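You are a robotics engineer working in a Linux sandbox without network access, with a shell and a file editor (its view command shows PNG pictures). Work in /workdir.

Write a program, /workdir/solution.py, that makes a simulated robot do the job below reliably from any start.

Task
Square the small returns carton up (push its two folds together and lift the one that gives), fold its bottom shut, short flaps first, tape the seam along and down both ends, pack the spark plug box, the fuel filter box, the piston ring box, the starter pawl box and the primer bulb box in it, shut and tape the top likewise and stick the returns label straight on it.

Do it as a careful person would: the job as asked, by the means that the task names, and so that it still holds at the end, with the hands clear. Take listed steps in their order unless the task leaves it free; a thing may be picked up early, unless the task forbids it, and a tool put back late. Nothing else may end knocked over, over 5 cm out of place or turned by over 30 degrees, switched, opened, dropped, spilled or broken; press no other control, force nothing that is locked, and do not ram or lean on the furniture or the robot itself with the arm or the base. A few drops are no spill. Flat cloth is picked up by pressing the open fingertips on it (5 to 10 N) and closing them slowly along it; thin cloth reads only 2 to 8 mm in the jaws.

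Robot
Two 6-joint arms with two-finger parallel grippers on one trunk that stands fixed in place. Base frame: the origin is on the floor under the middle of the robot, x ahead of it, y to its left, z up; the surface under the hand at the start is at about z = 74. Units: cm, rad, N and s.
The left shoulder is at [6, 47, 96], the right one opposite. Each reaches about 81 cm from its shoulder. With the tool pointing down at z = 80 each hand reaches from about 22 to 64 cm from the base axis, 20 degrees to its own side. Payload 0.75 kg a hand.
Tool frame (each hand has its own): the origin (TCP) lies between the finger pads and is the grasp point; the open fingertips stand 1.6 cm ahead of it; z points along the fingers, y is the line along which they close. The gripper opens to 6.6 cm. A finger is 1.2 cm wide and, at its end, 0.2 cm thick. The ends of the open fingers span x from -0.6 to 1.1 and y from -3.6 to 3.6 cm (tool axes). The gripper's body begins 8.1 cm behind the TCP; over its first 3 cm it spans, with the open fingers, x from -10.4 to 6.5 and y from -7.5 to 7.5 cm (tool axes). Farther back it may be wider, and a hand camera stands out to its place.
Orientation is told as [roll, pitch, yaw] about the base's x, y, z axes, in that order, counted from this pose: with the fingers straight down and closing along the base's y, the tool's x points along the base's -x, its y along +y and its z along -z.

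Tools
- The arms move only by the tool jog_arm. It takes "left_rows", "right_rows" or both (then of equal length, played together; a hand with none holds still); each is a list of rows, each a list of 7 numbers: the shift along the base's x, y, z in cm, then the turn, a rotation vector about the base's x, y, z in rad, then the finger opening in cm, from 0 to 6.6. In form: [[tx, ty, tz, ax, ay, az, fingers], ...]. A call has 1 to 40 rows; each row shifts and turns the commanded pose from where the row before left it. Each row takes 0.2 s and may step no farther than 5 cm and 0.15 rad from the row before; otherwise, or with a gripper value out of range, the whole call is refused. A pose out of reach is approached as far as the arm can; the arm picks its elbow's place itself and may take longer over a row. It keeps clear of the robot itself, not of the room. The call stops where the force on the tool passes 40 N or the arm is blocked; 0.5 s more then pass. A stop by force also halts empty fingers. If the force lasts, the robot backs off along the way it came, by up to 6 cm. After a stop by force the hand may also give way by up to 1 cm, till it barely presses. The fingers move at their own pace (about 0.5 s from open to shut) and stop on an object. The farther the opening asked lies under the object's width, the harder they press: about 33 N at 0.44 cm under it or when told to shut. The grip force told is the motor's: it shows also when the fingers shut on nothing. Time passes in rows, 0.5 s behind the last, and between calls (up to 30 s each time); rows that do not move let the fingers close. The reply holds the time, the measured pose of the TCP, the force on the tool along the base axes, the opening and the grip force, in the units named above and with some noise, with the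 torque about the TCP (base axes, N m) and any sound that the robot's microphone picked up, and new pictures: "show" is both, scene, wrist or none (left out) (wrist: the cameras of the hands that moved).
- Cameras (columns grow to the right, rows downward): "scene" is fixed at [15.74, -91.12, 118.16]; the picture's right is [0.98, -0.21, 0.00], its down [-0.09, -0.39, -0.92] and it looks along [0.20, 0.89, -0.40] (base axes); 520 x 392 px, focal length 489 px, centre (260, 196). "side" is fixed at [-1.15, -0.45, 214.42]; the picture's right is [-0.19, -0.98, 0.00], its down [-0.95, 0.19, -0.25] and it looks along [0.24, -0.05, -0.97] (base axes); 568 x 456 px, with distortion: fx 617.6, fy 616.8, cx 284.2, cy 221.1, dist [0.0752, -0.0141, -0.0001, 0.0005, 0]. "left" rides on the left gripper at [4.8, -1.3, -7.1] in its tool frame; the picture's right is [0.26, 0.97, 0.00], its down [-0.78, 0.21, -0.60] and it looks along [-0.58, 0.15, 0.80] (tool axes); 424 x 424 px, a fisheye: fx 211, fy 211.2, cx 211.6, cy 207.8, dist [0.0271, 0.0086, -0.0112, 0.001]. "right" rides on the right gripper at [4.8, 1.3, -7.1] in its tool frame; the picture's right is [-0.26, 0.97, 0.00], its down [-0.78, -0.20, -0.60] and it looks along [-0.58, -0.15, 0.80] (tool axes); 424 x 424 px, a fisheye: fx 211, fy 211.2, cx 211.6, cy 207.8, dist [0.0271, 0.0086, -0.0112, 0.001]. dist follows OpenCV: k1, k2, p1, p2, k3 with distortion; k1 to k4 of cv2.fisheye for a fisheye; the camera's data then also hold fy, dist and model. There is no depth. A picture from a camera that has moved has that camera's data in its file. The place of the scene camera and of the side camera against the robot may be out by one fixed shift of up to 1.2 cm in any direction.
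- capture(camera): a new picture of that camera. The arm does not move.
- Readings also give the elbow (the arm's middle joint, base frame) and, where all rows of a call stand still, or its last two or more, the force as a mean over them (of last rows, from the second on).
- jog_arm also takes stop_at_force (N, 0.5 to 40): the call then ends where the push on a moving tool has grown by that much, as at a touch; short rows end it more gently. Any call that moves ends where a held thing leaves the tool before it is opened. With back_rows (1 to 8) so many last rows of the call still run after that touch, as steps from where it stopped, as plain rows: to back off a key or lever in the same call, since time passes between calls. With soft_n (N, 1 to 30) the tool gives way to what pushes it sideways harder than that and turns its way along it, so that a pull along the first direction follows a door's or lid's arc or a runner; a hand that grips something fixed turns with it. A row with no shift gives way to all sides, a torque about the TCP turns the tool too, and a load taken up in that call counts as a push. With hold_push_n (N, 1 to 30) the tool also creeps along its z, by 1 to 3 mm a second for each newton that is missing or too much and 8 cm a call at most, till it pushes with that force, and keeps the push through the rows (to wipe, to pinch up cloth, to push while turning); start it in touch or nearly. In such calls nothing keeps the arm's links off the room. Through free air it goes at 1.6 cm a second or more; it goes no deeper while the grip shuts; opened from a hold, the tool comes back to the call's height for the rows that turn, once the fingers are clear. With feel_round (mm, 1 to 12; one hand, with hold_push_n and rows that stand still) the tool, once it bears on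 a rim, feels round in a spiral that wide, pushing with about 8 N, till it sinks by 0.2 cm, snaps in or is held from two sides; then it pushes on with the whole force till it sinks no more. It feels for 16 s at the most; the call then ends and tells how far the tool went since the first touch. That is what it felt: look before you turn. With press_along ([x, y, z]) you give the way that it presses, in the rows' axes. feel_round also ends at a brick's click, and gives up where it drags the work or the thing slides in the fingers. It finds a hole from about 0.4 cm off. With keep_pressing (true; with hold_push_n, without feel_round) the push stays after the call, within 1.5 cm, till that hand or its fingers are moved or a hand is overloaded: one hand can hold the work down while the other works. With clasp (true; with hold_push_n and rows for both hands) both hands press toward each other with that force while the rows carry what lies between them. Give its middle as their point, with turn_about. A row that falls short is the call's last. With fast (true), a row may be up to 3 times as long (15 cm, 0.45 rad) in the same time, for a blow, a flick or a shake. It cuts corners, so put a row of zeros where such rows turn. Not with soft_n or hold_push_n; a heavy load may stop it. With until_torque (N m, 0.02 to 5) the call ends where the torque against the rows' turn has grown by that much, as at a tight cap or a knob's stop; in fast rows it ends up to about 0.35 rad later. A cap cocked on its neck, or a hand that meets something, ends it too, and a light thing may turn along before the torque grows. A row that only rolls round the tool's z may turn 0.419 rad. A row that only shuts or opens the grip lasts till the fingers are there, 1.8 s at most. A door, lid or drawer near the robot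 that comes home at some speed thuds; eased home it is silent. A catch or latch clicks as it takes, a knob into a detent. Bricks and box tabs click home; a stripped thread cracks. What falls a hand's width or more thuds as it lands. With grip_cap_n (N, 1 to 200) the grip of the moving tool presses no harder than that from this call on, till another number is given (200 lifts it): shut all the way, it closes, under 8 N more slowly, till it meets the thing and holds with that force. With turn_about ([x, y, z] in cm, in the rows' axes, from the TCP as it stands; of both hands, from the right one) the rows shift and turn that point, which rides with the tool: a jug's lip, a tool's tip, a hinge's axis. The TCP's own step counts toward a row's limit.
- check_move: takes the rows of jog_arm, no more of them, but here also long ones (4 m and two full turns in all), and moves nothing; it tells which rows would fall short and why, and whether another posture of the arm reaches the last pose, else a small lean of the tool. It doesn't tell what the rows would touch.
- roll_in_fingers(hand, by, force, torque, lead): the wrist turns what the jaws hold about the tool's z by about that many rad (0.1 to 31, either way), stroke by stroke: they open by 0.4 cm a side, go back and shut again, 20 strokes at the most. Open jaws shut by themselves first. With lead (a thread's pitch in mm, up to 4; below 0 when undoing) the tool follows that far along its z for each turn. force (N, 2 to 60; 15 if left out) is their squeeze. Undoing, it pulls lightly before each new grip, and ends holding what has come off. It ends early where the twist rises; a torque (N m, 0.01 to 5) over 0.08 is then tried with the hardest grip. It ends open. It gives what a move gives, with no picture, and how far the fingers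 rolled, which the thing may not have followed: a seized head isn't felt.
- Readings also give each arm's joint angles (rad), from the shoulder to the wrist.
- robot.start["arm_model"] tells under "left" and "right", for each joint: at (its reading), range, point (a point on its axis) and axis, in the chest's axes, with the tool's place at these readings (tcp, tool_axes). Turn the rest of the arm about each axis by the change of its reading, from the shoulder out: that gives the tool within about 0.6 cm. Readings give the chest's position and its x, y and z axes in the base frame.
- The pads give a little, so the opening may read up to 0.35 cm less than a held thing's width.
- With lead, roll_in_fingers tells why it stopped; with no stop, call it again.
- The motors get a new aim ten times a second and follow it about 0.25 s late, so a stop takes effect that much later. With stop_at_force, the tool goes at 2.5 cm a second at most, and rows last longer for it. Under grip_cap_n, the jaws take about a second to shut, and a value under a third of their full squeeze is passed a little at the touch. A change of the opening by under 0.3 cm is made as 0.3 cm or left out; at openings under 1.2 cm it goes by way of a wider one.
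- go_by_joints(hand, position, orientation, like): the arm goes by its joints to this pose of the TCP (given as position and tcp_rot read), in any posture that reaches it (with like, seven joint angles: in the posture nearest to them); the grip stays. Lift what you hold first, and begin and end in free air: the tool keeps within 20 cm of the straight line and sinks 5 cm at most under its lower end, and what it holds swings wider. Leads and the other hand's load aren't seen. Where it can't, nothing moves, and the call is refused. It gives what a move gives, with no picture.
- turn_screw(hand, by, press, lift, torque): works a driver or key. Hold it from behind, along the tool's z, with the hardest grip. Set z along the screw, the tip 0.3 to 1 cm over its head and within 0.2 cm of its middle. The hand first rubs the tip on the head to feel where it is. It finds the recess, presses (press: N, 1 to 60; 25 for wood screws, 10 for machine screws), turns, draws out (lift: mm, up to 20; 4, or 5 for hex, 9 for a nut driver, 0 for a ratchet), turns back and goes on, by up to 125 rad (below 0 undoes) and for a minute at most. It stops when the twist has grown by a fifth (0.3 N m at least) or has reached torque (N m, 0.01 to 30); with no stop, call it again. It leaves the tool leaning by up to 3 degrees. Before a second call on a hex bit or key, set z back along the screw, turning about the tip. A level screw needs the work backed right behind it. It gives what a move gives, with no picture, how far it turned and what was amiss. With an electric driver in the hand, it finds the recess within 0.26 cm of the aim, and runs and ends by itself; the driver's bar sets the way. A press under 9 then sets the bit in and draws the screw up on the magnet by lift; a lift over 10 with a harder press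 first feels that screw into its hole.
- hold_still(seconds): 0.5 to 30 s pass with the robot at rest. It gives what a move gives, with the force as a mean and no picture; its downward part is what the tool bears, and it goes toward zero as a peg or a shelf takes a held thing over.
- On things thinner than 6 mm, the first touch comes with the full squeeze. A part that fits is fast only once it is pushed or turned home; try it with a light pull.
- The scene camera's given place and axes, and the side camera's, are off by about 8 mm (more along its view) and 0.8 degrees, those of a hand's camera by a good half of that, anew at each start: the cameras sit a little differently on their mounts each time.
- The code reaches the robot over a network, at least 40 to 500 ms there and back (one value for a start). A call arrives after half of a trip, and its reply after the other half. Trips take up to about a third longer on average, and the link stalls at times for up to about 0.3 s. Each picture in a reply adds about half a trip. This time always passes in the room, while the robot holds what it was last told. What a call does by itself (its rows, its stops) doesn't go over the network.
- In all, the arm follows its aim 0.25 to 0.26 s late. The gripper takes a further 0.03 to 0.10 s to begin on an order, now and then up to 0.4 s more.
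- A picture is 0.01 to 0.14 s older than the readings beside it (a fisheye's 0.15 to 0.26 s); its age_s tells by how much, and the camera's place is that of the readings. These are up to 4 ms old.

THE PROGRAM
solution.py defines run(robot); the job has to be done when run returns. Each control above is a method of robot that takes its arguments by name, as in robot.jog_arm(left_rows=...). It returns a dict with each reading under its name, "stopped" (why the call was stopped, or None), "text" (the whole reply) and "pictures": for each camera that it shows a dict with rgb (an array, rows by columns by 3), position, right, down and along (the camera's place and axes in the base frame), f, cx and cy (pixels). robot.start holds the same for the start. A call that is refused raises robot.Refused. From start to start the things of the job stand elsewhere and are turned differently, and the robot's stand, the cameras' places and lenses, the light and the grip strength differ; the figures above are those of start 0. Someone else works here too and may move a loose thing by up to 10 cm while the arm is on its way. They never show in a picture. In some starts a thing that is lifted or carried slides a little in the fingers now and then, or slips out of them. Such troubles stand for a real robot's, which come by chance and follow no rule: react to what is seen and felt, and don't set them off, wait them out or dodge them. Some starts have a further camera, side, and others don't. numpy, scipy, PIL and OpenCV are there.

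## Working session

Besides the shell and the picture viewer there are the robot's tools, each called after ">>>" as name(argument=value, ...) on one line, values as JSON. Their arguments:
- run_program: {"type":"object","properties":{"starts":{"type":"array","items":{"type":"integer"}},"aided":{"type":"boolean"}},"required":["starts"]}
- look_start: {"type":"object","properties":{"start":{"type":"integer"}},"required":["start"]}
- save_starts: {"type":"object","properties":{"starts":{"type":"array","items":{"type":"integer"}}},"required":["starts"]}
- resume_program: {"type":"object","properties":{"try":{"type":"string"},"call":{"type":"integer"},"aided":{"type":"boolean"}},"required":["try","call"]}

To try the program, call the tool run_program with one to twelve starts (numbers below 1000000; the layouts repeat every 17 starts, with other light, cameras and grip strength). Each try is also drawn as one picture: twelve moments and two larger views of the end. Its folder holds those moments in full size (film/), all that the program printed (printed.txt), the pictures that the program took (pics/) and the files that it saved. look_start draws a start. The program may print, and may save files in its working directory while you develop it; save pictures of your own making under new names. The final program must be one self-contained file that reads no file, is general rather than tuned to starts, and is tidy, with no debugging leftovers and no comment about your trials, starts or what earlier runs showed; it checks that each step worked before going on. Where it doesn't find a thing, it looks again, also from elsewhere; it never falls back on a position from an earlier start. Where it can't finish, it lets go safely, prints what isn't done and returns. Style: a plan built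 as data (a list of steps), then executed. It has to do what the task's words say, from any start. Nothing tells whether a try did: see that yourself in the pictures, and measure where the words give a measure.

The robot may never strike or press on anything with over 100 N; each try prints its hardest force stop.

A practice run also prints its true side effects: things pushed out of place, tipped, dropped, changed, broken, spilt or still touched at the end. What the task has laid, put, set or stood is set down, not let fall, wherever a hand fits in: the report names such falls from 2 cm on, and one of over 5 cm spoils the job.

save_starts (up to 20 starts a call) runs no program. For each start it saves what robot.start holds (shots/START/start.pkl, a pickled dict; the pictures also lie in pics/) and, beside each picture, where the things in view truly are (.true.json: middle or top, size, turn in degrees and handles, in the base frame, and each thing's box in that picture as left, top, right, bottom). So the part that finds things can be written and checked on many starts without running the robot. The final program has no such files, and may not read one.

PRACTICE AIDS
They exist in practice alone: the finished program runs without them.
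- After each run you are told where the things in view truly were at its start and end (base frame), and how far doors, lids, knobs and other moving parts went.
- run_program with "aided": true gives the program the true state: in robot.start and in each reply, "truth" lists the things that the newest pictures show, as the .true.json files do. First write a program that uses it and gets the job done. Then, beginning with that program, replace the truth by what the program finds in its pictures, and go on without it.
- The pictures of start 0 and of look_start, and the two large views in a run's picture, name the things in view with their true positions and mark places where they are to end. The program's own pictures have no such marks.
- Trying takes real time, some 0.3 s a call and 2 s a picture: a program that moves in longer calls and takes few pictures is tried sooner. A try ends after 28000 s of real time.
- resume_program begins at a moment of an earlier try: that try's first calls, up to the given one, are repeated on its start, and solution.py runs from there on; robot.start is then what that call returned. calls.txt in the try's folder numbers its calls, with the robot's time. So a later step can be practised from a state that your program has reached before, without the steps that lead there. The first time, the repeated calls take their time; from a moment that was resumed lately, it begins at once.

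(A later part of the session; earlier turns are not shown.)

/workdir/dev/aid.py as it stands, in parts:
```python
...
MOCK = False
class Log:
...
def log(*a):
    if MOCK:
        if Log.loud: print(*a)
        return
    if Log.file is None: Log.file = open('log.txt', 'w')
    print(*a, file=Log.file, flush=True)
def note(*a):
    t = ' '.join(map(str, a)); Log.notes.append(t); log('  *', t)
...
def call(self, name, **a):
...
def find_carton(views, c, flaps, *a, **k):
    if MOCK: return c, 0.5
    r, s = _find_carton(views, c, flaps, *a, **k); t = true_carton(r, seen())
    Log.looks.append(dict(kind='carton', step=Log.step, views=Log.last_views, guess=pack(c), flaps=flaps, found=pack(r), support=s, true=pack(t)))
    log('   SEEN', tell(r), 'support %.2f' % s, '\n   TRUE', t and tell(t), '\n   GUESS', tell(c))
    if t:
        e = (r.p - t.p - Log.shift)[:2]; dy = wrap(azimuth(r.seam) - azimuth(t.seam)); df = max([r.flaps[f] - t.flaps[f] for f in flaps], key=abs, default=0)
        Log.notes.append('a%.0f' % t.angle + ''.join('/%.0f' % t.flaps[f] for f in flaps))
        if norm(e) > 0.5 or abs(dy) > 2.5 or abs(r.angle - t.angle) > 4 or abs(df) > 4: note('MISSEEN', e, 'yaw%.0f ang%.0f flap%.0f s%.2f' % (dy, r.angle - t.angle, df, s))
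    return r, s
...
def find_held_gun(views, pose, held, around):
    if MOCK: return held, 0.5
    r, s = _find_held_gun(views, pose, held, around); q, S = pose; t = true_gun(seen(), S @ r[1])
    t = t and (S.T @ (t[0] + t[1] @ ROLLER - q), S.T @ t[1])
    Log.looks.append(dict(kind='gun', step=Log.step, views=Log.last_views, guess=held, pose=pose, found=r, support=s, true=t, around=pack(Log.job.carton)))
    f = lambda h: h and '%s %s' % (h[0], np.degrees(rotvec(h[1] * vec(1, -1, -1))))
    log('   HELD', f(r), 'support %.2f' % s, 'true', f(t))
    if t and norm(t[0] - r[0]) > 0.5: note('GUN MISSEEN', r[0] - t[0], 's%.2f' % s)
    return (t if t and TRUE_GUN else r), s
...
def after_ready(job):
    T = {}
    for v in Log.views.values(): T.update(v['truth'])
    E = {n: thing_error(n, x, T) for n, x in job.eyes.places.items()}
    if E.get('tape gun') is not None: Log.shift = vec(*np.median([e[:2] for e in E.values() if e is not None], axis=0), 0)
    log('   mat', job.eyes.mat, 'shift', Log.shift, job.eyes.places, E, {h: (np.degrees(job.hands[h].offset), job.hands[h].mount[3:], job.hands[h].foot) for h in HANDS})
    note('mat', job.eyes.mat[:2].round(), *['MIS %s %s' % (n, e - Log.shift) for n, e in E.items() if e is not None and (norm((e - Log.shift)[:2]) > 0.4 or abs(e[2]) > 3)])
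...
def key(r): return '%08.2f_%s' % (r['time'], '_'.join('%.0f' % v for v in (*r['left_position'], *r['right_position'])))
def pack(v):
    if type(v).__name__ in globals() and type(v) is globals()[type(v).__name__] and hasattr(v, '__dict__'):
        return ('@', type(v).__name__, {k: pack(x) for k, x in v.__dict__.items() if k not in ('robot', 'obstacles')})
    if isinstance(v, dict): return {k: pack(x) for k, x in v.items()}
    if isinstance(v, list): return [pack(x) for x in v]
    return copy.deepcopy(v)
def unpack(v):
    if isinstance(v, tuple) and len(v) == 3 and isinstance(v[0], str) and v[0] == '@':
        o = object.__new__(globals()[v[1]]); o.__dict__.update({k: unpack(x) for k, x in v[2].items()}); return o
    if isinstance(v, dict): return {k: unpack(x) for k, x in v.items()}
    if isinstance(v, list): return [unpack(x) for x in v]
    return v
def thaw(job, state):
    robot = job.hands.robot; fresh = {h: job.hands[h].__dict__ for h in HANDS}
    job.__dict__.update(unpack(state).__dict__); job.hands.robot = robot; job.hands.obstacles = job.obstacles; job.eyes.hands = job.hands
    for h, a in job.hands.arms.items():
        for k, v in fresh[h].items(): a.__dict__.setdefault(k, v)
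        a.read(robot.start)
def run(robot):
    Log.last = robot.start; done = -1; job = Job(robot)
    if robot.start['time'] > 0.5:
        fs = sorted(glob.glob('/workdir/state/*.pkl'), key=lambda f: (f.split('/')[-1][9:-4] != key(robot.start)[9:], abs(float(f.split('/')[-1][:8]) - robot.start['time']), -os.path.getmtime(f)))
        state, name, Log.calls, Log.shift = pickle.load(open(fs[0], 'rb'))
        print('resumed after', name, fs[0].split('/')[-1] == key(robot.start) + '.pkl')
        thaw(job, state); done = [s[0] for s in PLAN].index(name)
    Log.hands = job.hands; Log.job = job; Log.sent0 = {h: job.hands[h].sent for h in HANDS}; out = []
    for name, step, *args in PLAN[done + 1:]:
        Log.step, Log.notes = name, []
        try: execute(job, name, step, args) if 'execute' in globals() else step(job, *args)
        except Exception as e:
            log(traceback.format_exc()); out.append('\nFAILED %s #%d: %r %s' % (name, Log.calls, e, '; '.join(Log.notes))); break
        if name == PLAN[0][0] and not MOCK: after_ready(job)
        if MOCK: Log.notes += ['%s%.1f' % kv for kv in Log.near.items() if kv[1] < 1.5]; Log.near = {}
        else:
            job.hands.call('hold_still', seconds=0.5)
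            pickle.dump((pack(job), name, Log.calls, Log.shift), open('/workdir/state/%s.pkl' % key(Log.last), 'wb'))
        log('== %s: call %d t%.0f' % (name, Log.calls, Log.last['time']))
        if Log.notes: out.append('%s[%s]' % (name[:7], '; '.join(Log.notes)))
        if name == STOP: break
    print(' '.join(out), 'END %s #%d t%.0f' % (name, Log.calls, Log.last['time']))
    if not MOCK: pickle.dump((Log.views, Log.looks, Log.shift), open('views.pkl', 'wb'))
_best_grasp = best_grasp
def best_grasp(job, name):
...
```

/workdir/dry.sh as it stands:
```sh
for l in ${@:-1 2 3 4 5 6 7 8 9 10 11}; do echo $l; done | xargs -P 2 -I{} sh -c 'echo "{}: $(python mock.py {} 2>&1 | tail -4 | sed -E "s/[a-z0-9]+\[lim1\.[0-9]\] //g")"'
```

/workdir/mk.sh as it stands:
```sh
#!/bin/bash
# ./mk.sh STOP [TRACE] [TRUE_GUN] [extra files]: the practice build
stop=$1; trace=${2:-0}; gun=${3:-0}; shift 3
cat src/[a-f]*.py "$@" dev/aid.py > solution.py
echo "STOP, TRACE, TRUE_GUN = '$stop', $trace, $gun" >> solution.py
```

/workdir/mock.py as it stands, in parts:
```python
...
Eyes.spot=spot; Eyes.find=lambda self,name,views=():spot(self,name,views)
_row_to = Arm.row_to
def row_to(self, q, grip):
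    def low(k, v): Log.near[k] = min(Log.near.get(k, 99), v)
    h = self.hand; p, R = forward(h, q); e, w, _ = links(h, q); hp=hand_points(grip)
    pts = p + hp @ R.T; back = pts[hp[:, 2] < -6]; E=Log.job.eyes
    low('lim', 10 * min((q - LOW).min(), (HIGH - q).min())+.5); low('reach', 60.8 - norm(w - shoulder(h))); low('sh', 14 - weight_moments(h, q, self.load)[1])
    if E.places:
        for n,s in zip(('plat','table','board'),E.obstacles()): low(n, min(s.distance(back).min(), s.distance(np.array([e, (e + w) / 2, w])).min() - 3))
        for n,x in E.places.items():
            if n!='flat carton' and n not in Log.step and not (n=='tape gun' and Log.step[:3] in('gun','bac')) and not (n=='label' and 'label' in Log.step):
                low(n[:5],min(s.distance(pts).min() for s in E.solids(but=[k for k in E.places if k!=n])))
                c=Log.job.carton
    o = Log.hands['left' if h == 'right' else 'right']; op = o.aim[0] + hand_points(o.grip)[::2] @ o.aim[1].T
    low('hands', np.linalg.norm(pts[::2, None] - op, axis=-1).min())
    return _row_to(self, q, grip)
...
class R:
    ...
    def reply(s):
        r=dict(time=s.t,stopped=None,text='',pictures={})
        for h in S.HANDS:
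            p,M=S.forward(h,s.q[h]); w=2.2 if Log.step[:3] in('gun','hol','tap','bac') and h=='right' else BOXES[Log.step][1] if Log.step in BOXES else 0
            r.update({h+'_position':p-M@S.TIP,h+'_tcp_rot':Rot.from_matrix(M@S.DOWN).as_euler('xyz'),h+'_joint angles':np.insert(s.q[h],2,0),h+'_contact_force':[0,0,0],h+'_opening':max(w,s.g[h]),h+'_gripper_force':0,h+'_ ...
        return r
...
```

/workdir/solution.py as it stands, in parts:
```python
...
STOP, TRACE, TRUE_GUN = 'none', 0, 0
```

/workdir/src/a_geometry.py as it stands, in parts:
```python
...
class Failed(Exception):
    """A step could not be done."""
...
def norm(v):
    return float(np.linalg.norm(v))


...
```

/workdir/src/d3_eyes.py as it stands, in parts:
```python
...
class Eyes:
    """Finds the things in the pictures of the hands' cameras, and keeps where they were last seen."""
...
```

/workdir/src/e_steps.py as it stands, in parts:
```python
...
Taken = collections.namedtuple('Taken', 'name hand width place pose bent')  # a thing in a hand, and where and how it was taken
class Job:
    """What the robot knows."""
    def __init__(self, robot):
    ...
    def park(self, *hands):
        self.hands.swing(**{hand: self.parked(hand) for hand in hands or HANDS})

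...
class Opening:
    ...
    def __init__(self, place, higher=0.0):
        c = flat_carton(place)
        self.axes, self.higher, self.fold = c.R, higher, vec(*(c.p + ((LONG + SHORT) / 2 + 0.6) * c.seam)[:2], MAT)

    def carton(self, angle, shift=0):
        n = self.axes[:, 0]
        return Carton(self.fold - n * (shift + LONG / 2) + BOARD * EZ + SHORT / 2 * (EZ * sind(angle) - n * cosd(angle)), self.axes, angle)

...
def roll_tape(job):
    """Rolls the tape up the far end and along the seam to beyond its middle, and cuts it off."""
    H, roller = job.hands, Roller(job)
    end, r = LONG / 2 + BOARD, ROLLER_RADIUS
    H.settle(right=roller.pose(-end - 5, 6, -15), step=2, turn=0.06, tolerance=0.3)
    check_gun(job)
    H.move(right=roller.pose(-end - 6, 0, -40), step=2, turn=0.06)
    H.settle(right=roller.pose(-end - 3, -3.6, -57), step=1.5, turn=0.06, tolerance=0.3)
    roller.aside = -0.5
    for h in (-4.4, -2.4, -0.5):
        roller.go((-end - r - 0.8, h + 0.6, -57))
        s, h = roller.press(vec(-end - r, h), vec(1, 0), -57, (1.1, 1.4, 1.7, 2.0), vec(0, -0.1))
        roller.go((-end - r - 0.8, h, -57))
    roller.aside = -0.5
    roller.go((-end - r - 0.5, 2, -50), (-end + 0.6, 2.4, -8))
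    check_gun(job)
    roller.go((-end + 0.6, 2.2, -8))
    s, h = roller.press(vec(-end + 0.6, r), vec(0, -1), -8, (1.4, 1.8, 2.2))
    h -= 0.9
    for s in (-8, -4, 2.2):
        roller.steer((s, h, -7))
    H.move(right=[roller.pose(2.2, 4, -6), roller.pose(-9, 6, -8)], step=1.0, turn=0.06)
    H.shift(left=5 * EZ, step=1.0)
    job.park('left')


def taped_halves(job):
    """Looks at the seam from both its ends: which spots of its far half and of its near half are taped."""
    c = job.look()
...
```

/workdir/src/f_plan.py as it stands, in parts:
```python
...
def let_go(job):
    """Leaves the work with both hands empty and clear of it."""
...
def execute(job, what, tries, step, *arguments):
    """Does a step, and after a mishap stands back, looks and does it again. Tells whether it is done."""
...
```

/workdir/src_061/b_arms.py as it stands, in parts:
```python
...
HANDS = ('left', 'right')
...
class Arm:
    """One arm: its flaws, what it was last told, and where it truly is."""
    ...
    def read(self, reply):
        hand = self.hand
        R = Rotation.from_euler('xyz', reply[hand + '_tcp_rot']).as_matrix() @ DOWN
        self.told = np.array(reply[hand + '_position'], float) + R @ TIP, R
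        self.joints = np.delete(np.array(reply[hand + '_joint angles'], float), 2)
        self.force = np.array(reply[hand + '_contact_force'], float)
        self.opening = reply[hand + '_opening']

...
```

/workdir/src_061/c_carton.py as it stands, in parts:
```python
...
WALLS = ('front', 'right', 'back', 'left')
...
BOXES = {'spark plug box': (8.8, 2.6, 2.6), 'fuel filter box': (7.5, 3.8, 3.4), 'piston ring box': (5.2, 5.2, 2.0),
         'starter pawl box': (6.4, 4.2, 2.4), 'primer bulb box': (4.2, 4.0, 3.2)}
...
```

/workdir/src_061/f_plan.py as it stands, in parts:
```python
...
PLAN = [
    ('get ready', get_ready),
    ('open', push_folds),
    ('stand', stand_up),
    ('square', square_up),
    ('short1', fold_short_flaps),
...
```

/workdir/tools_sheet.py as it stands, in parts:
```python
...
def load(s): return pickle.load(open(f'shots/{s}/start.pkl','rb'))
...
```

```bash
cd /workdir && python - <<'E'
def sub(f, a, b, n=1):
    s=open(f).read(); assert s.count(a)>=1, (f,a); assert n==0 or s.count(a)==n,(f,a,s.count(a)); open(f,'w').write(s.replace(a,b))
def cut(f, a, b, new):
    s=open(f).read(); i=s.index(a); j=s.index(b,i) if b else len(s); open(f,'w').write(s[:i]+new+s[j:])
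sub('src/e_steps.py','''    job.park('left')


def taped_halves''','''    job.park('left')
    job.carton.flaps.update({(wall, job.carton.up): 90 for wall in WALLS})


def taped_halves''')
f='dev/aid.py'
cut(f,'def run(robot):','_best_grasp','''SHORT_NAMES = 'ready open stand square short1 swing1 long1 tape1 over swing2 spread spark fuel piston starter primer short2 long2 tape2 swing3 label1 label2 label3'.split()
assert len(SHORT_NAMES) == len(PLAN)
def failed_init(self, *a):
    Exception.__init__(self, *a); log('   RAISED #%d' % Log.calls, a, ' < '.join('%s:%d' % (f.name, f.lineno) for f in traceback.extract_stack()[-2:-8:-1]))
Failed.__init__ = failed_init
def traced(cls, name, show=lambda r: r, loud=lambda r: False):
    old = getattr(cls, name)
    def new(*a, **k):
        t = time.process_time(); r = old(*a, **k); log('   %s ->' % name, show(r), '%.1fs' % (time.process_time() - t))
        if loud(r): note(name, show(r))
        return r
    setattr(cls, name, staticmethod(new) if name == 'taped' else new)
if 'mock' not in __import__('sys').argv[0]:
    traced(Eyes, 'rather'); traced(Eyes, 'held_label', np.array, lambda r: abs(r[0]) > 0.5 or abs(r[1]) > 3); traced(Eyes, 'label'); traced(Eyes, 'packed', loud=lambda r: not r); traced(Eyes, 'spot')
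_halves = taped_halves
def taped_halves(job):
    r = _halves(job); f = lambda s: ''.join('.#'[bool(b)] for b in s); t = f(r[0][::-1]) + '|' + f(r[1]); log('-- halves', t, 'call', Log.calls)
    if t != '.|.': Log.notes.append(t.replace('#' * 9, 'ok'))
    return r
def run(robot):
    Log.last = robot.start; done = -1; job = Job(robot)
    if robot.start['time'] > 0.5:
        fs = sorted(glob.glob('/workdir/state/*.pkl'), key=lambda f: (f.split('/')[-1][9:-4] != key(robot.start)[9:], abs(float(f.split('/')[-1][:8]) - robot.start['time']), -os.path.getmtime(f)))
        state, name, Log.calls, Log.shift = pickle.load(open(fs[0], 'rb'))
        print('resumed after', name, fs[0].split('/')[-1] == key(robot.start) + '.pkl')
        thaw(job, state); done = SHORT_NAMES.index({'spark plug box': 'spark'}.get(name, name))
    Log.hands = job.hands; Log.job = job; Log.sent0 = {h: job.hands[h].sent for h in HANDS}; out = []
    for name, step in list(zip(SHORT_NAMES, PLAN))[done + 1:]:
        Log.step, Log.notes = name, []
        try:
            if not execute(job, *step):
                out.append('\\nGAVE UP %s #%d: %s' % (name, Log.calls, '; '.join(Log.notes)[:500])); let_go(job); break
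        except Exception as e:
            log(traceback.format_exc()); out.append('\\nCRASHED %s #%d: %r %s' % (name, Log.calls, e, '; '.join(Log.notes)[:500])); break
        if name == 'ready' and not MOCK: after_ready(job)
        if MOCK: Log.notes += ['%s%.1f' % kv for kv in Log.near.items() if kv[1] < 1.5]; Log.near = {}
        else:
            job.hands.call('hold_still', seconds=0.5)
            pickle.dump((pack(job), name, Log.calls, Log.shift), open('/workdir/state/%s.pkl' % key(Log.last), 'wb'))
        log('== %s: call %d t%.0f' % (name, Log.calls, Log.last['time']))
        if Log.notes: out.append('%s[%s]' % (name[:7], '; '.join(Log.notes)[:400]))
        if name == STOP: break
    print(' '.join(out), 'END %s #%d t%.0f' % (name, Log.calls, Log.last['time']))
    if not MOCK: pickle.dump((Log.views, Log.looks, Log.shift), open('views.pkl', 'wb'))
''')
sub(f,'''def pack(v):
''','''def pack(v):
    if isinstance(v, Taken): return ('@T', *v)
''')
sub(f,'''def unpack(v):
''','''def unpack(v):
    if isinstance(v, tuple) and v and isinstance(v[0], str) and v[0] == '@T': return Taken(*v[1:])
''')
sub(f,'''        Log.notes.append('a%.0f' % t.angle + ''.join('/%.0f' % t.flaps[f] for f in flaps))
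''','''        if flaps or abs(t.angle - 90) > 4: Log.notes.append(('a%.0f' % t.angle) * (abs(t.angle - 90) > 4) + ''.join('/%.0f' % t.flaps[f] for f in flaps))
''')
sub(f,"    if t and norm(t[0] - r[0]) > 0.5: note(","    if t and norm(t[0] - r[0]) > 0.5 or s < 0.33: note(")
sub(f,"note('GUN MISSEEN', r[0] - t[0], 's%.2f' % s)","note('GUN MISSEEN', t and r[0] - t[0], 's%.2f' % s)\n    if norm(r[0] - held[0]) > 1.3: note('gun slid', r[0] - held[0])")
f='mock.py'
sub(f,"w=2.2 if Log.step[:3] in('gun','hol','tap','bac') and h=='right' else BOXES[Log.step][1] if Log.step in BOXES else 0","w=W.get(h,0)")
sub(f,"n not in Log.step and not (n=='tape gun' and Log.step[:3] in('gun','bac'))","Log.step[:4] not in n and not (n=='tape gun' and Log.step[:3]=='tap')")
sub(f,"_row_to = Arm.row_to","""W={}; rolls=[0]
_take=Job.take
def take(self,name,hand,width): W[hand]=width; _take(self,name,hand,width)
Job.take=take
_rel=Job.release
def rel(self,*a): W.clear(); _rel(self,*a)
Job.release=rel
_roll=S.roll_tape
def roll(job): _roll(job); rolls[0]+=1
S.roll_tape=roll
def taped(views,c,end):
    n=rolls[0]-2*(c.up>0); return [n>=(1 if end<0 else 2)]*9
Eyes.taped=staticmethod(taped)
Eyes.rather=lambda self,o,c: Log.step[:3]=='tap' and Log.job.carton.flaps['front',c.up]<80
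Eyes.held_label=lambda self,way:(0,0); Eyes.packed=lambda *a:True
Eyes.label=lambda self,x,h,*hands: None if hands else x
_row_to = Arm.row_to""")
E
./mk.sh none 0 0; time sh dry.sh 1 3 4 7 9 10
```

```text
3: open[label1.5; prime1.1] square[lim1.4; plat0.3] tape1[ok|.........; ok|ok; lim1.3] over[prime1.2] spark[0 24 -8 ] starter[180 24 8 ; plat1.2] tape2[ok|.........; ok|ok; lim1.3] END label3 #441 t1117
1: open[tape 1.0; spark0.6; prime1.0] stand[spark0.6] tape1[ok|.........; ok|ok; lim1.3] over[prime1.3] spark[label1.1] fuel[189 24 -8 ] primer[0 18 0 ] tape2[ok|.........; ok|ok; lim1.3] END label3 #437 t1116
7: open[tape 0.3; prime1.0] square[lim1.4; plat0.6; board0.6] tape1[ok|.........; ok|ok; lim1.3] spark[0 24 8 ; label1.5] tape2[ok|.........; ok|ok; lim1.3] END label3 #442 t1126
4: open[prime1.0] tape1[ok|.........; ok|ok; lim1.3] over[prime1.0] tape2[ok|.........; ok|ok; lim1.3] END label3 #437 t1112
9: open[fuel 0.5; prime0.6] tape1[ok|.........; ok|ok; lim1.2] over[fuel 1.1] fuel[label1.5] tape2[ok|.........; ok|ok; lim1.2] END label3 #437 t1103
10: open[pisto1.1; prime0.4] tape1[ok|.........; ok|ok; lim1.2] over[label0.1] spark[180 30 0 ; lim1.1; label-0.0; fuel 0.8] tape2[ok|.........; ok|ok; lim1.2] END label3 #438 t1115
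real	0m48.386s
user	1m35.789s
sys	0m0.270s
```

>>> run_program(starts=[1,20,26], aided=true)

```text
start 1: the program ran to its end; ended at 1559 s after 730 calls; force stops 0; side effects: none; picture: runs/062_start1/film.png
truly, at the start (base frame, cm): small returns carton middle [41.2, 9.1, 74.4], turned -101.0 degrees; spark plug box middle [42.3, 30.4, 75.4], turned -99.0 degrees; small returns carton inside top [36.8, 9.9, 82.0], turned -101.0 degrees; fuel filter box middle [34.1, 49.3, 75.7], turned 3.0 degrees; piston ring box middle [31.2, -24.3, 75.0], turned 103.0 degrees; starter pawl box middle [35.1, -42.3, 75.2], turned -14.0 degrees; primer bulb box middle [41.1, -24.6, 75.6], turned -73.0 degrees; returns label middle [53.1, 40.4, 81.5], turned -114.0 degrees; small returns carton back wall middle [38.2, -5.6, 75.3], turned to 178.0 degrees (shut 90.0, open 0.0); small returns carton back bottom flap middle [29.5, -3.9, 75.3], turned to 0.0 degrees (shut 90.0, open 0.0); small returns carton left bottom flap middle [33.5, 14.2, 75.0], turned to 0.0 degrees (shut 90.0, open 0.0); small returns carton left wall middle [41.8, 12.5, 75.0], turned to 2.0 degrees (shut 90.0, open 0.0); small returns carton back top flap middle [46.9, -7.4, 75.3], turned to 0.0 degrees (shut 90.0, open 0.0); small returns carton front bottom flap middle [32.4, 10.8, 74.4], turned to 0.0 degrees (shut 90.0, open 0.0); small returns carton left top flap middle [50.2, 10.8, 75.0], turned to 0.0 degrees (shut 90.0, open 0.0); small returns carton front top flap middle [49.9, 7.3, 74.4], turned to 0.0 degrees (shut 90.0, open 0.0)
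truly, at the end (base frame, cm): small returns carton middle [45.5, 7.1, 79.4], turned -57.0 degrees; spark plug box middle [42.3, 2.5, 75.8], turned 30.0 degrees; small returns carton inside top [39.0, 3.0, 75.0], turned -57.0 degrees; fuel filter box middle [41.0, 6.6, 76.4], turned -146.0 degrees; piston ring box middle [32.5, 5.0, 75.9], turned -147.0 degrees; starter pawl box middle [39.1, -3.9, 76.1], turned 32.0 degrees; primer bulb box middle [34.8, 0.1, 76.1], turned -147.0 degrees; returns label middle [36.4, 0.9, 84.7], turned -147.0 degrees; small returns carton left top flap middle [35.3, 9.0, 84.0], turned to 91.3 degrees (shut 90.0, open 0.0); small returns carton back top flap middle [36.0, 0.4, 84.5], turned to 90.3 degrees (shut 90.0, open 0.0); small returns carton left wall middle [33.1, 12.2, 79.4], turned to 87.9 degrees (shut 90.0, open 0.0); small returns carton right top flap middle [43.0, -3.5, 84.1], turned to 90.0 degrees (shut 90.0, open 0.0); small returns carton back wall middle [32.8, -1.6, 79.4], turned to 92.1 degrees (shut 90.0, open 0.0); small returns carton front top flap middle [42.3, 5.0, 84.5], turned to 90.3 degrees (shut 90.0, open 0.0); small returns carton right wall middle [45.2, -6.7, 79.4], turned to 87.9 degrees (shut 90.0, open 0.0); small returns carton left bottom flap middle [35.3, 9.0, 74.7], turned to 89.7 degrees (shut 90.0, open 0.0)
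truly, parts that move: small returns carton back wall turns from 90 (shut) to 0 (open) degrees: 178 at the start, 45.9 to 178 on the way, 92.1 at the end; small returns carton back bottom flap turns from 90 (shut) to 0 (open) degrees: 0 at the start, -1.5 to 90.4 on the way, 90 at the end; small returns carton left bottom flap turns from 90 (shut) to 0 (open) degrees: 0 at the start, 0 to 152.3 on the way, 89.7 at the end; small returns carton left wall turns from 90 (shut) to 0 (open) degrees: 2 at the start, 2 to 134.1 on the way, 87.9 at the end; small returns carton back top flap turns from 90 (shut) to 0 (open) degrees: 0 at the start, -53 to 90.4 on the way, 90.3 at the end; small returns carton front bottom flap turns from 90 (shut) to 0 (open) degrees: 0 at the start, -1.4 to 90.4 on the way, 90 at the end; small returns carton left top flap turns from 90 (shut) to 0 (open) degrees: 0 at the start, 0 to 150.8 on the way, 91.3 at the end; small returns carton front top flap turns from 90 (shut) to 0 (open) degrees: 0 at the start, -45.3 to 90.4 on the way, 90.3 at the end
ready[mat [42.  6.]] stand[a75] square[a98] short1[/93/85; /93/93] long1[/53/50] tape1[ok|####.....; ok|ok] spread[/-25/-20] short2[/89/92] long2[/51/52] tape2[ok|####.....; ok|ok] END label3 #730 t1559

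start 20: the program ran to its end; ended at 1518 s after 753 calls; force stops 0; side effects: none; picture: runs/062_start20/film.png
truly, at the start (base frame, cm): small returns carton middle [36.3, 9.3, 74.4], turned -87.0 degrees; spark plug box middle [26.2, 36.3, 75.3], turned 157.0 degrees; small returns carton inside top [31.9, 9.1, 82.0], turned -87.0 degrees; fuel filter box middle [36.2, 43.5, 75.7], turned -115.0 degrees; piston ring box middle [38.4, -43.6, 75.0], turned -100.0 degrees; starter pawl box middle [23.6, -29.5, 75.2], turned -80.0 degrees; primer bulb box middle [31.8, -22.7, 75.6], turned -105.0 degrees; returns label middle [48.6, 39.1, 81.5], turned -90.0 degrees; small returns carton back wall middle [37.0, -5.7, 75.3], turned to 178.0 degrees (shut 90.0, open 0.0); small returns carton back bottom flap middle [28.2, -6.1, 75.3], turned to 0.0 degrees (shut 90.0, open 0.0); small returns carton back top flap middle [45.9, -5.3, 75.3], turned to 0.0 degrees (shut 90.0, open 0.0); small returns carton front bottom flap middle [27.4, 8.9, 74.4], turned to 0.0 degrees (shut 90.0, open 0.0); small returns carton left wall middle [36.1, 12.8, 75.0], turned to 2.0 degrees (shut 90.0, open 0.0); small returns carton front top flap middle [45.2, 9.7, 74.4], turned to 0.0 degrees (shut 90.0, open 0.0); small returns carton left bottom flap middle [27.7, 12.4, 75.0], turned to 0.0 degrees (shut 90.0, open 0.0); small returns carton left top flap middle [44.6, 13.2, 75.0], turned to 0.0 degrees (shut 90.0, open 0.0)
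truly, at the end (base frame, cm): small returns carton middle [42.5, 7.0, 79.4], turned -57.0 degrees; spark plug box middle [39.4, 2.8, 75.8], turned 34.0 degrees; small returns carton inside top [36.0, 2.8, 75.0], turned -57.0 degrees; fuel filter box middle [36.6, 7.6, 76.6], turned 33.0 degrees; piston ring box middle [29.7, 5.2, 75.9], turned -146.0 degrees; starter pawl box middle [36.2, -3.7, 76.1], turned 33.0 degrees; primer bulb box middle [32.1, 0.1, 76.1], turned 123.0 degrees; returns label middle [33.4, 0.8, 84.7], turned -147.0 degrees; small returns carton left top flap middle [32.3, 8.8, 84.1], turned to 90.2 degrees (shut 90.0, open 0.0); small returns carton back top flap middle [33.2, 0.2, 84.5], turned to 90.3 degrees (shut 90.0, open 0.0); small returns carton left wall middle [30.1, 11.9, 79.4], turned to 87.4 degrees (shut 90.0, open 0.0); small returns carton right top flap middle [40.1, -3.7, 83.9], turned to 93.4 degrees (shut 90.0, open 0.0); small returns carton front top flap middle [39.3, 4.9, 84.5], turned to 90.2 degrees (shut 90.0, open 0.0); small returns carton back wall middle [29.9, -1.9, 79.4], turned to 92.6 degrees (shut 90.0, open 0.0); small returns carton right wall middle [42.3, -6.8, 79.4], turned to 87.4 degrees (shut 90.0, open 0.0); small returns carton left bottom flap middle [32.3, 8.8, 74.7], turned to 89.7 degrees (shut 90.0, open 0.0)
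truly, parts that move: small returns carton back wall turns from 90 (shut) to 0 (open) degrees: 178 at the start, 47 to 178 on the way, 92.6 at the end; small returns carton back bottom flap turns from 90 (shut) to 0 (open) degrees: 0 at the start, -1.5 to 90.4 on the way, 90 at the end; small returns carton back top flap turns from 90 (shut) to 0 (open) degrees: 0 at the start, -54.8 to 90.4 on the way, 90.3 at the end; small returns carton front bottom flap turns from 90 (shut) to 0 (open) degrees: 0 at the start, -1.4 to 90.4 on the way, 90 at the end; small returns carton left wall turns from 90 (shut) to 0 (open) degrees: 2 at the start, 2 to 133 on the way, 87.4 at the end; small returns carton front top flap turns from 90 (shut) to 0 (open) degrees: 0 at the start, -50 to 90.4 on the way, 90.2 at the end; small returns carton left bottom flap turns from 90 (shut) to 0 (open) degrees: 0 at the start, 0 to 151.3 on the way, 89.7 at the end; small returns carton left top flap turns from 90 (shut) to 0 (open) degrees: 0 at the start, 0 to 148.5 on the way, 90.2 at the end
Trying to pack the spark plug box: the spark plug box does not get down to the carton's floor.
ready[mat [37.  6.]] stand[a74] square[a97] short1[/91/87; /92/91] long1[/47/49] tape1[gun slid [-0.2  0.1  1.4]; ok|####.....; ok|ok] spread[/-26/-22] short2[/94/92] long2[/48/51] tape2[ok|####....#; ok|ok] END label3 #753 t1518

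start 26: the program ran to its end; ended at 1716 s after 735 calls; force stops 0; side effects: none; picture: runs/062_start26/film.png
truly, at the start (base frame, cm): small returns carton middle [48.3, 4.8, 74.4], turned -102.0 degrees; spark plug box middle [37.6, 31.2, 75.3], turned 34.0 degrees; small returns carton inside top [44.0, 5.8, 82.0], turned -102.0 degrees; fuel filter box middle [46.5, 29.9, 75.7], turned -96.0 degrees; piston ring box middle [31.6, -23.7, 75.0], turned -168.0 degrees; starter pawl box middle [37.1, -32.1, 75.2], turned -93.0 degrees; primer bulb box middle [47.7, -24.9, 75.6], turned -89.0 degrees; returns label middle [60.0, 33.9, 81.5], turned -71.0 degrees; small returns carton right bottom flap middle [36.0, -11.4, 74.6], turned to -0.0 degrees (shut 90.0, open 0.0); small returns carton back bottom flap middle [36.4, -7.9, 75.3], turned to 0.0 degrees (shut 90.0, open 0.0); small returns carton back wall middle [45.1, -9.8, 75.3], turned to 178.0 degrees (shut 90.0, open 0.0); small returns carton back top flap middle [53.8, -11.7, 75.3], turned to 0.0 degrees (shut 90.0, open 0.0); small returns carton left bottom flap middle [40.8, 10.1, 75.0], turned to 0.0 degrees (shut 90.0, open 0.0); small returns carton front bottom flap middle [39.6, 6.7, 74.4], turned to 0.0 degrees (shut 90.0, open 0.0); small returns carton left wall middle [49.1, 8.3, 75.0], turned to 2.0 degrees (shut 90.0, open 0.0); label feeder middle [62.5, 34.7, 77.7], turned -71.0 degrees
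truly, at the end (base frame, cm): small returns carton middle [48.6, 7.6, 79.4], turned -59.0 degrees; spark plug box middle [45.5, 3.5, 75.8], turned -147.0 degrees; small returns carton inside top [42.1, 3.6, 75.0], turned -59.0 degrees; fuel filter box middle [43.1, 7.6, 76.5], turned 34.0 degrees; piston ring box middle [35.4, 6.4, 75.9], turned 123.0 degrees; starter pawl box middle [41.8, -3.2, 76.1], turned -150.0 degrees; primer bulb box middle [37.9, 0.8, 76.1], turned 121.0 degrees; returns label middle [39.5, 1.8, 84.7], turned -147.0 degrees; small returns carton left top flap middle [38.5, 9.7, 84.1], turned to 90.0 degrees (shut 90.0, open 0.0); small returns carton back top flap middle [39.1, 1.1, 84.5], turned to 90.3 degrees (shut 90.0, open 0.0); small returns carton left wall middle [36.4, 12.9, 79.4], turned to 87.7 degrees (shut 90.0, open 0.0); small returns carton right top flap middle [46.0, -3.0, 84.1], turned to 90.4 degrees (shut 90.0, open 0.0); small returns carton front top flap middle [45.4, 5.7, 84.5], turned to 90.2 degrees (shut 90.0, open 0.0); small returns carton back wall middle [35.8, -0.9, 79.4], turned to 92.3 degrees (shut 90.0, open 0.0); small returns carton right wall middle [48.1, -6.2, 79.4], turned to 87.7 degrees (shut 90.0, open 0.0); small returns carton left bottom flap middle [38.5, 9.7, 74.7], turned to 89.7 degrees (shut 90.0, open 0.0)
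truly, parts that move: small returns carton right bottom flap turns from 90 (shut) to 0 (open) degrees: -0 at the start, -0 to 151.8 on the way, 89.7 at the end; small returns carton back bottom flap turns from 90 (shut) to 0 (open) degrees: 0 at the start, -1.5 to 90.4 on the way, 90 at the end; small returns carton back wall turns from 90 (shut) to 0 (open) degrees: 178 at the start, 45.6 to 178 on the way, 92.3 at the end; small returns carton back top flap turns from 90 (shut) to 0 (open) degrees: 0 at the start, -53.9 to 90.4 on the way, 90.3 at the end; small returns carton left bottom flap turns from 90 (shut) to 0 (open) degrees: 0 at the start, 0 to 148.8 on the way, 89.7 at the end; small returns carton front bottom flap turns from 90 (shut) to 0 (open) degrees: 0 at the start, -1.4 to 90.4 on the way, 90 at the end; small returns carton left wall turns from 90 (shut) to 0 (open) degrees: 2 at the start, 2 to 134.4 on the way, 87.7 at the end; small returns carton left top flap turns from 90 (shut) to 0 (open) degrees: 0 at the start, 0 to 147.7 on the way, 90 at the end
ready[mat [47.  1.]] stand[a75] square[a98] short1[/88/86; /90/92] long1[/53/49] tape1[GUN MISSEEN [ 0.2 -0.4  0.2] s0.43; gun slid [ 0.1 -0.4  1.6]; GUN MISSEEN [ 0.2 -0.4  0.4] s0.42; ok|####.....; gun slid [ 0.3 -0.5  1.2]; ok|ok] spread[/-26/-22] short2[/91/90] long2[/52/50] tape2[ok|###.....#; GUN MISSEEN [ 0.2 -0.5  0.3] s0.44; gun slid [ 0.5 -0.6  1.2]; ok|ok] END label3 #735 t1716
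```

```bash
cd /workdir; sed -n '/== spread/,/== spark/p' runs/062_start20/log.txt | cut -c1-220; grep -n "THING fuel" runs/062_start1/log.txt runs/061_start1/log.txt; grep -h "THING flat" runs/062*/log.txt | cut -c1-120
```

```text
== spread: call 347 t770
   grasp ('left', (0, 18, -8), False, 4.6) 0.3s
#348 t775 jog l[27.3 34.3 85.4] e[-0.2  0.2  0. ] r1 F[-3  3  0] o6.58  
#349 view left
   refit support 0.68
   THING spark plug box [ 26.   36.4 156.6] -> [ 26.1  36.5 156.7] error [ 0.   0.1 -0.3]
#350 t777 jog l[25.3 36.9 78.6] e[0.2 0.  0.1] r0 F[ 1 -1  2] o4.58  
#351 t778 jog l[25.1 36.8 78.5] e[-0.  -0.1  0. ] r0 F[ 2 -1 -2] o4.58  
#352 view left
   refit support 0.61
   THING spark plug box [ 26.1  36.5 156.7] -> [ 26.1  36.4 157. ] error [ 0. -0.  0.]
#353 t780 jog l[25.1 36.7 74.9] e[-0.  -0.2 -0.1] r0 F[1 0 3] o4.58  
#354 t781 jog l[25.  36.7 74.9] e[-0.  -0.1 -0.1] r0 F[ 0 -1  3] o4.58  
#355 t782 jog l[24.9 36.9 75.1] e[-0.1  0.1  0. ] r1 F[ 1 -1 -4] o4.58  
#356 t783 jog l[25.1 36.8 75.1] e[ 0.1 -0.   0.1] r0 F[ 2 -2 -2] o4.58  
#357 t785 jog l[25.2 36.7 75.1] e[ 0.1 -0.1  0.1] r1 F[ 1 -1  1] o2.53  
#358 t786 jog l[24.9 37.  83.9] e[-0.2  0.2 -0.1] r0 F[-1  0 -3] o2.53  
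#359 t790 jog l[37.6  3.3 96.8] e[-0.2  0.3 -0.1] r1 F[-6  6 -3] o2.53  
   detour 2 -3.1 -> 1.1 0.1s
#360 t792 jog l[35.1  2.  88.4] e[ 0.1 -0.2 -0. ] r0 F[-3  3  0] o2.53  
#361 t793 jog l[35.   2.2 88.5] e[-0.  -0.1  0.1] r0 F[ 7 -9  0] o2.53  
#362 t796 jog l[32.   1.2 77.6] e[-0.2 -0.4  1.3] r1 F[ 0  2 11] o2.53  
   RAISED #362 ("the spark plug box does not get down to the carton's floor",) pack_box:1883 < execute:2036 < run:2275 < <module>:74 < _run_code:88 < _run_module_as_main:203
#363 t798 jog l[33.   1.9 84.4] e[-0.1  0.1  0.2] r1 F[-1  0 -3] o2.53 r[ 24.6 -18.8 113. ] e[-0.1 -0.1 -0.1] r0 F[ 1  1 -2] o6.59  
#364 t802 jog l[25.4 36.9 84.1] e[0.3 0.  0.1] r0 F[ 1 -2  2] o2.53  
   detour 3 -2.9 -> 0.0 0.1s
#365 t805 jog l[24.7 36.7 75.4] e[-0.4 -0.1  0.2] r0 F[ 1 -1  1] o2.53  
#366 t806 jog l[24.6 36.8 75.3] e[-0.4 -0.1  0.1] r0 F[-1  1  2] o3.94  
#367 t808 jog l[24.6 36.9 83.9] e[-0.4  0.1 -0.1] r1 F[ 0  0 -2] o3.94  
#368 t813 jog l[ 25.2  21.9 105.8] e[-0.5  0.1 -0.1] r1 F[ 1  0 -2] o6.59 r[ 25.4 -16.8 105.8] e[-0.3  0.  -0.2] r0 F[0 0 2] o6.59  
#369 view left
#370 view right
   SEEN [36.3  1.9 79.3] az121.9 a86.6 tilt0 bb90 bt-22 lb90 fb90 ft-25 rb90 support 0.50 
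   TRUE [36.4  2.  79.4] az121.9 a87.4 tilt0 bb90 bt-22 lb90 fb90 ft-25 rb90 
   GUESS [36.3  1.9 79.3] az121.8 a87.0 tilt0 bb90 bt-22 lb90 fb90 ft-25 rb90
   grasp ('left', (0, 18, -8), False, 4.6) 0.4s
#371 t819 jog l[27.6 34.3 85.4] e[-0.   0.1  0. ] r1 F[-3  2  0] o6.59  
#372 view left
   refit support 0.69
   THING spark plug box [ 26.1  36.4 157. ] -> [ 25.7  36.3 157.5] error [0.1 0.  0.5]
#373 t821 jog l[24.6 36.6 78.7] e[-0.1 -0.1  0.2] r1 F[ 1 -1  1] o4.61  
#374 t822 jog l[24.5 36.8 78.4] e[-0.1  0.1 -0.1] r0 F[-2  1  2] o4.61  
#375 t823 jog l[24.7 36.8 78.6] e[0.  0.1 0.1] r0 F[ 1  0 -3] o4.61  
#376 view left
   refit support 0.64
   THING spark plug box [ 25.7  36.3 157.5] -> [ 25.6  36.3 157.6] error [ 0.  -0.   0.6]
#377 t825 jog l[24.5 36.8 75. ] e[-0.1  0.1 -0. ] r0 F[1 0 2] o4.61  
#378 t826 jog l[24.5 36.8 75. ] e[-0.1  0.1 -0. ] r0 F[1 0 2] o4.61  
#379 t827 jog l[24.4 36.8 75.1] e[-0.1  0.1  0.1] r0 F[-3  2  1] o4.61  
#380 t828 jog l[24.6 36.7 75.1] e[ 0.  -0.   0.1] r0 F[-2  2  2] o4.61  
#381 t830 jog l[24.7 36.6 75.1] e[ 0.1 -0.   0. ] r0 F[-1  0  8] o2.54  
#382 t832 jog l[24.7 36.7 84. ] e[ 0.2 -0.  -0.1] r1 F[-1  1 -4] o2.54  
#383 t836 jog l[37.7  3.2 96.8] e[-0.1  0.3 -0.1] r1 F[-6  6 -3] o2.54  
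   detour 2 -3.1 -> 0.9 0.1s
#384 t837 jog l[35.1  1.9 88.4] e[ 0.1 -0.3  0.1] r1 F[ 2 -1  1] o2.54  
#385 t838 jog l[35.   2.2 88.4] e[-0.   0.   0.1] r0 F[-7  7 -1] o2.54  
#386 t842 jog l[32.2  1.5 76.5] e[ 0.1 -0.1  0.2] r0 F[2 0 2] o2.54  
#387 t843 jog l[32.2  1.5 76.5] e[ 0.  -0.1  0.1] r0 F[-1  2  1] o3.54  
#388 t846 jog l[37.8  2.9 96.9] e[-0.1 -0.   0. ] r0 F[ 0  0 -3] o3.54  
#389 view left
   packed -> True 0.0s
#390 t850 jog l[ 25.8  21.7 106.2] e[ 0.1 -0.2  0.2] r1 F[ 3 -2  2] o6.59 r[ 25.7 -16.8 106.1] e[0.  0.1 0.2] r0 F[-2 -2 -1] o6.59  
#391 view left
#392 view right
   SEEN [35.9  1.6 79.3] az120.7 a87.1 tilt0 bb90 bt-22 lb90 fb90 ft-25 rb90 support 0.52 
   TRUE [36.   1.6 79.5] az120.6 a87.4 tilt0 bb90 bt-22 lb90 fb90 ft-25 rb90 
   GUESS [36.3  1.9 79.3] az121.9 a86.6 tilt0 bb90 bt-22 lb90 fb90 ft-25 rb90
#393 t852 hol   
== spark: call 393 t852
runs/062_start1/log.txt:513:   THING fuel filter box [34.  49.3  3.6] -> [34.1 49.4  2.9] error [ 0.   0.  -0.1]
runs/062_start1/log.txt:518:   THING fuel filter box [34.1 49.4  2.9] -> [34.1 49.4  2.9] error [ 0.   0.  -0.1]
runs/061_start1/log.txt:503:   THING fuel filter box [34.1 49.3  3.5] -> [34.2 49.4  3. ] error [ 0.1 -0.   0. ]
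   THING flat carton [ 39.5   1.9 -11.2] -> [ 39.6   1.9 -11. ] error [-0.   0.   0.5]
   THING flat carton [40.5  2.6  0. ] -> [40.6  2.6 -1.4] error [-0.1  0.1 -0.2]
   THING flat carton [40.6  2.6 -1.4] -> [40.7  2.9 -1.5] error [-0.1  0.3 -0.4]
   THING flat carton [36.5  1.9  3. ] -> [36.4  1.8  2.8] error [-0.1 -0.  -0. ]
   THING flat carton [36.   6.6  0. ] -> [36.5  6.2 -0.2] error [-0.2 -0.1  0.4]
   THING flat carton [36.5  6.2 -0.2] -> [36.5  6.  -0.3] error [-0.1 -0.3  0.2]
   THING flat carton [ 46.6  -2.8 -12.4] -> [ 46.6  -3.  -12.5] error [-0.1 -0.2  0.2]
   THING flat carton [47.  -0.8  0. ] -> [47.5 -1.  -1.2] error [-0.1 -0.1 -0.1]
   THING flat carton [47.5 -1.  -1.2] -> [47.4 -1.2 -1.2] error [-0.1 -0.3 -0. ]
```

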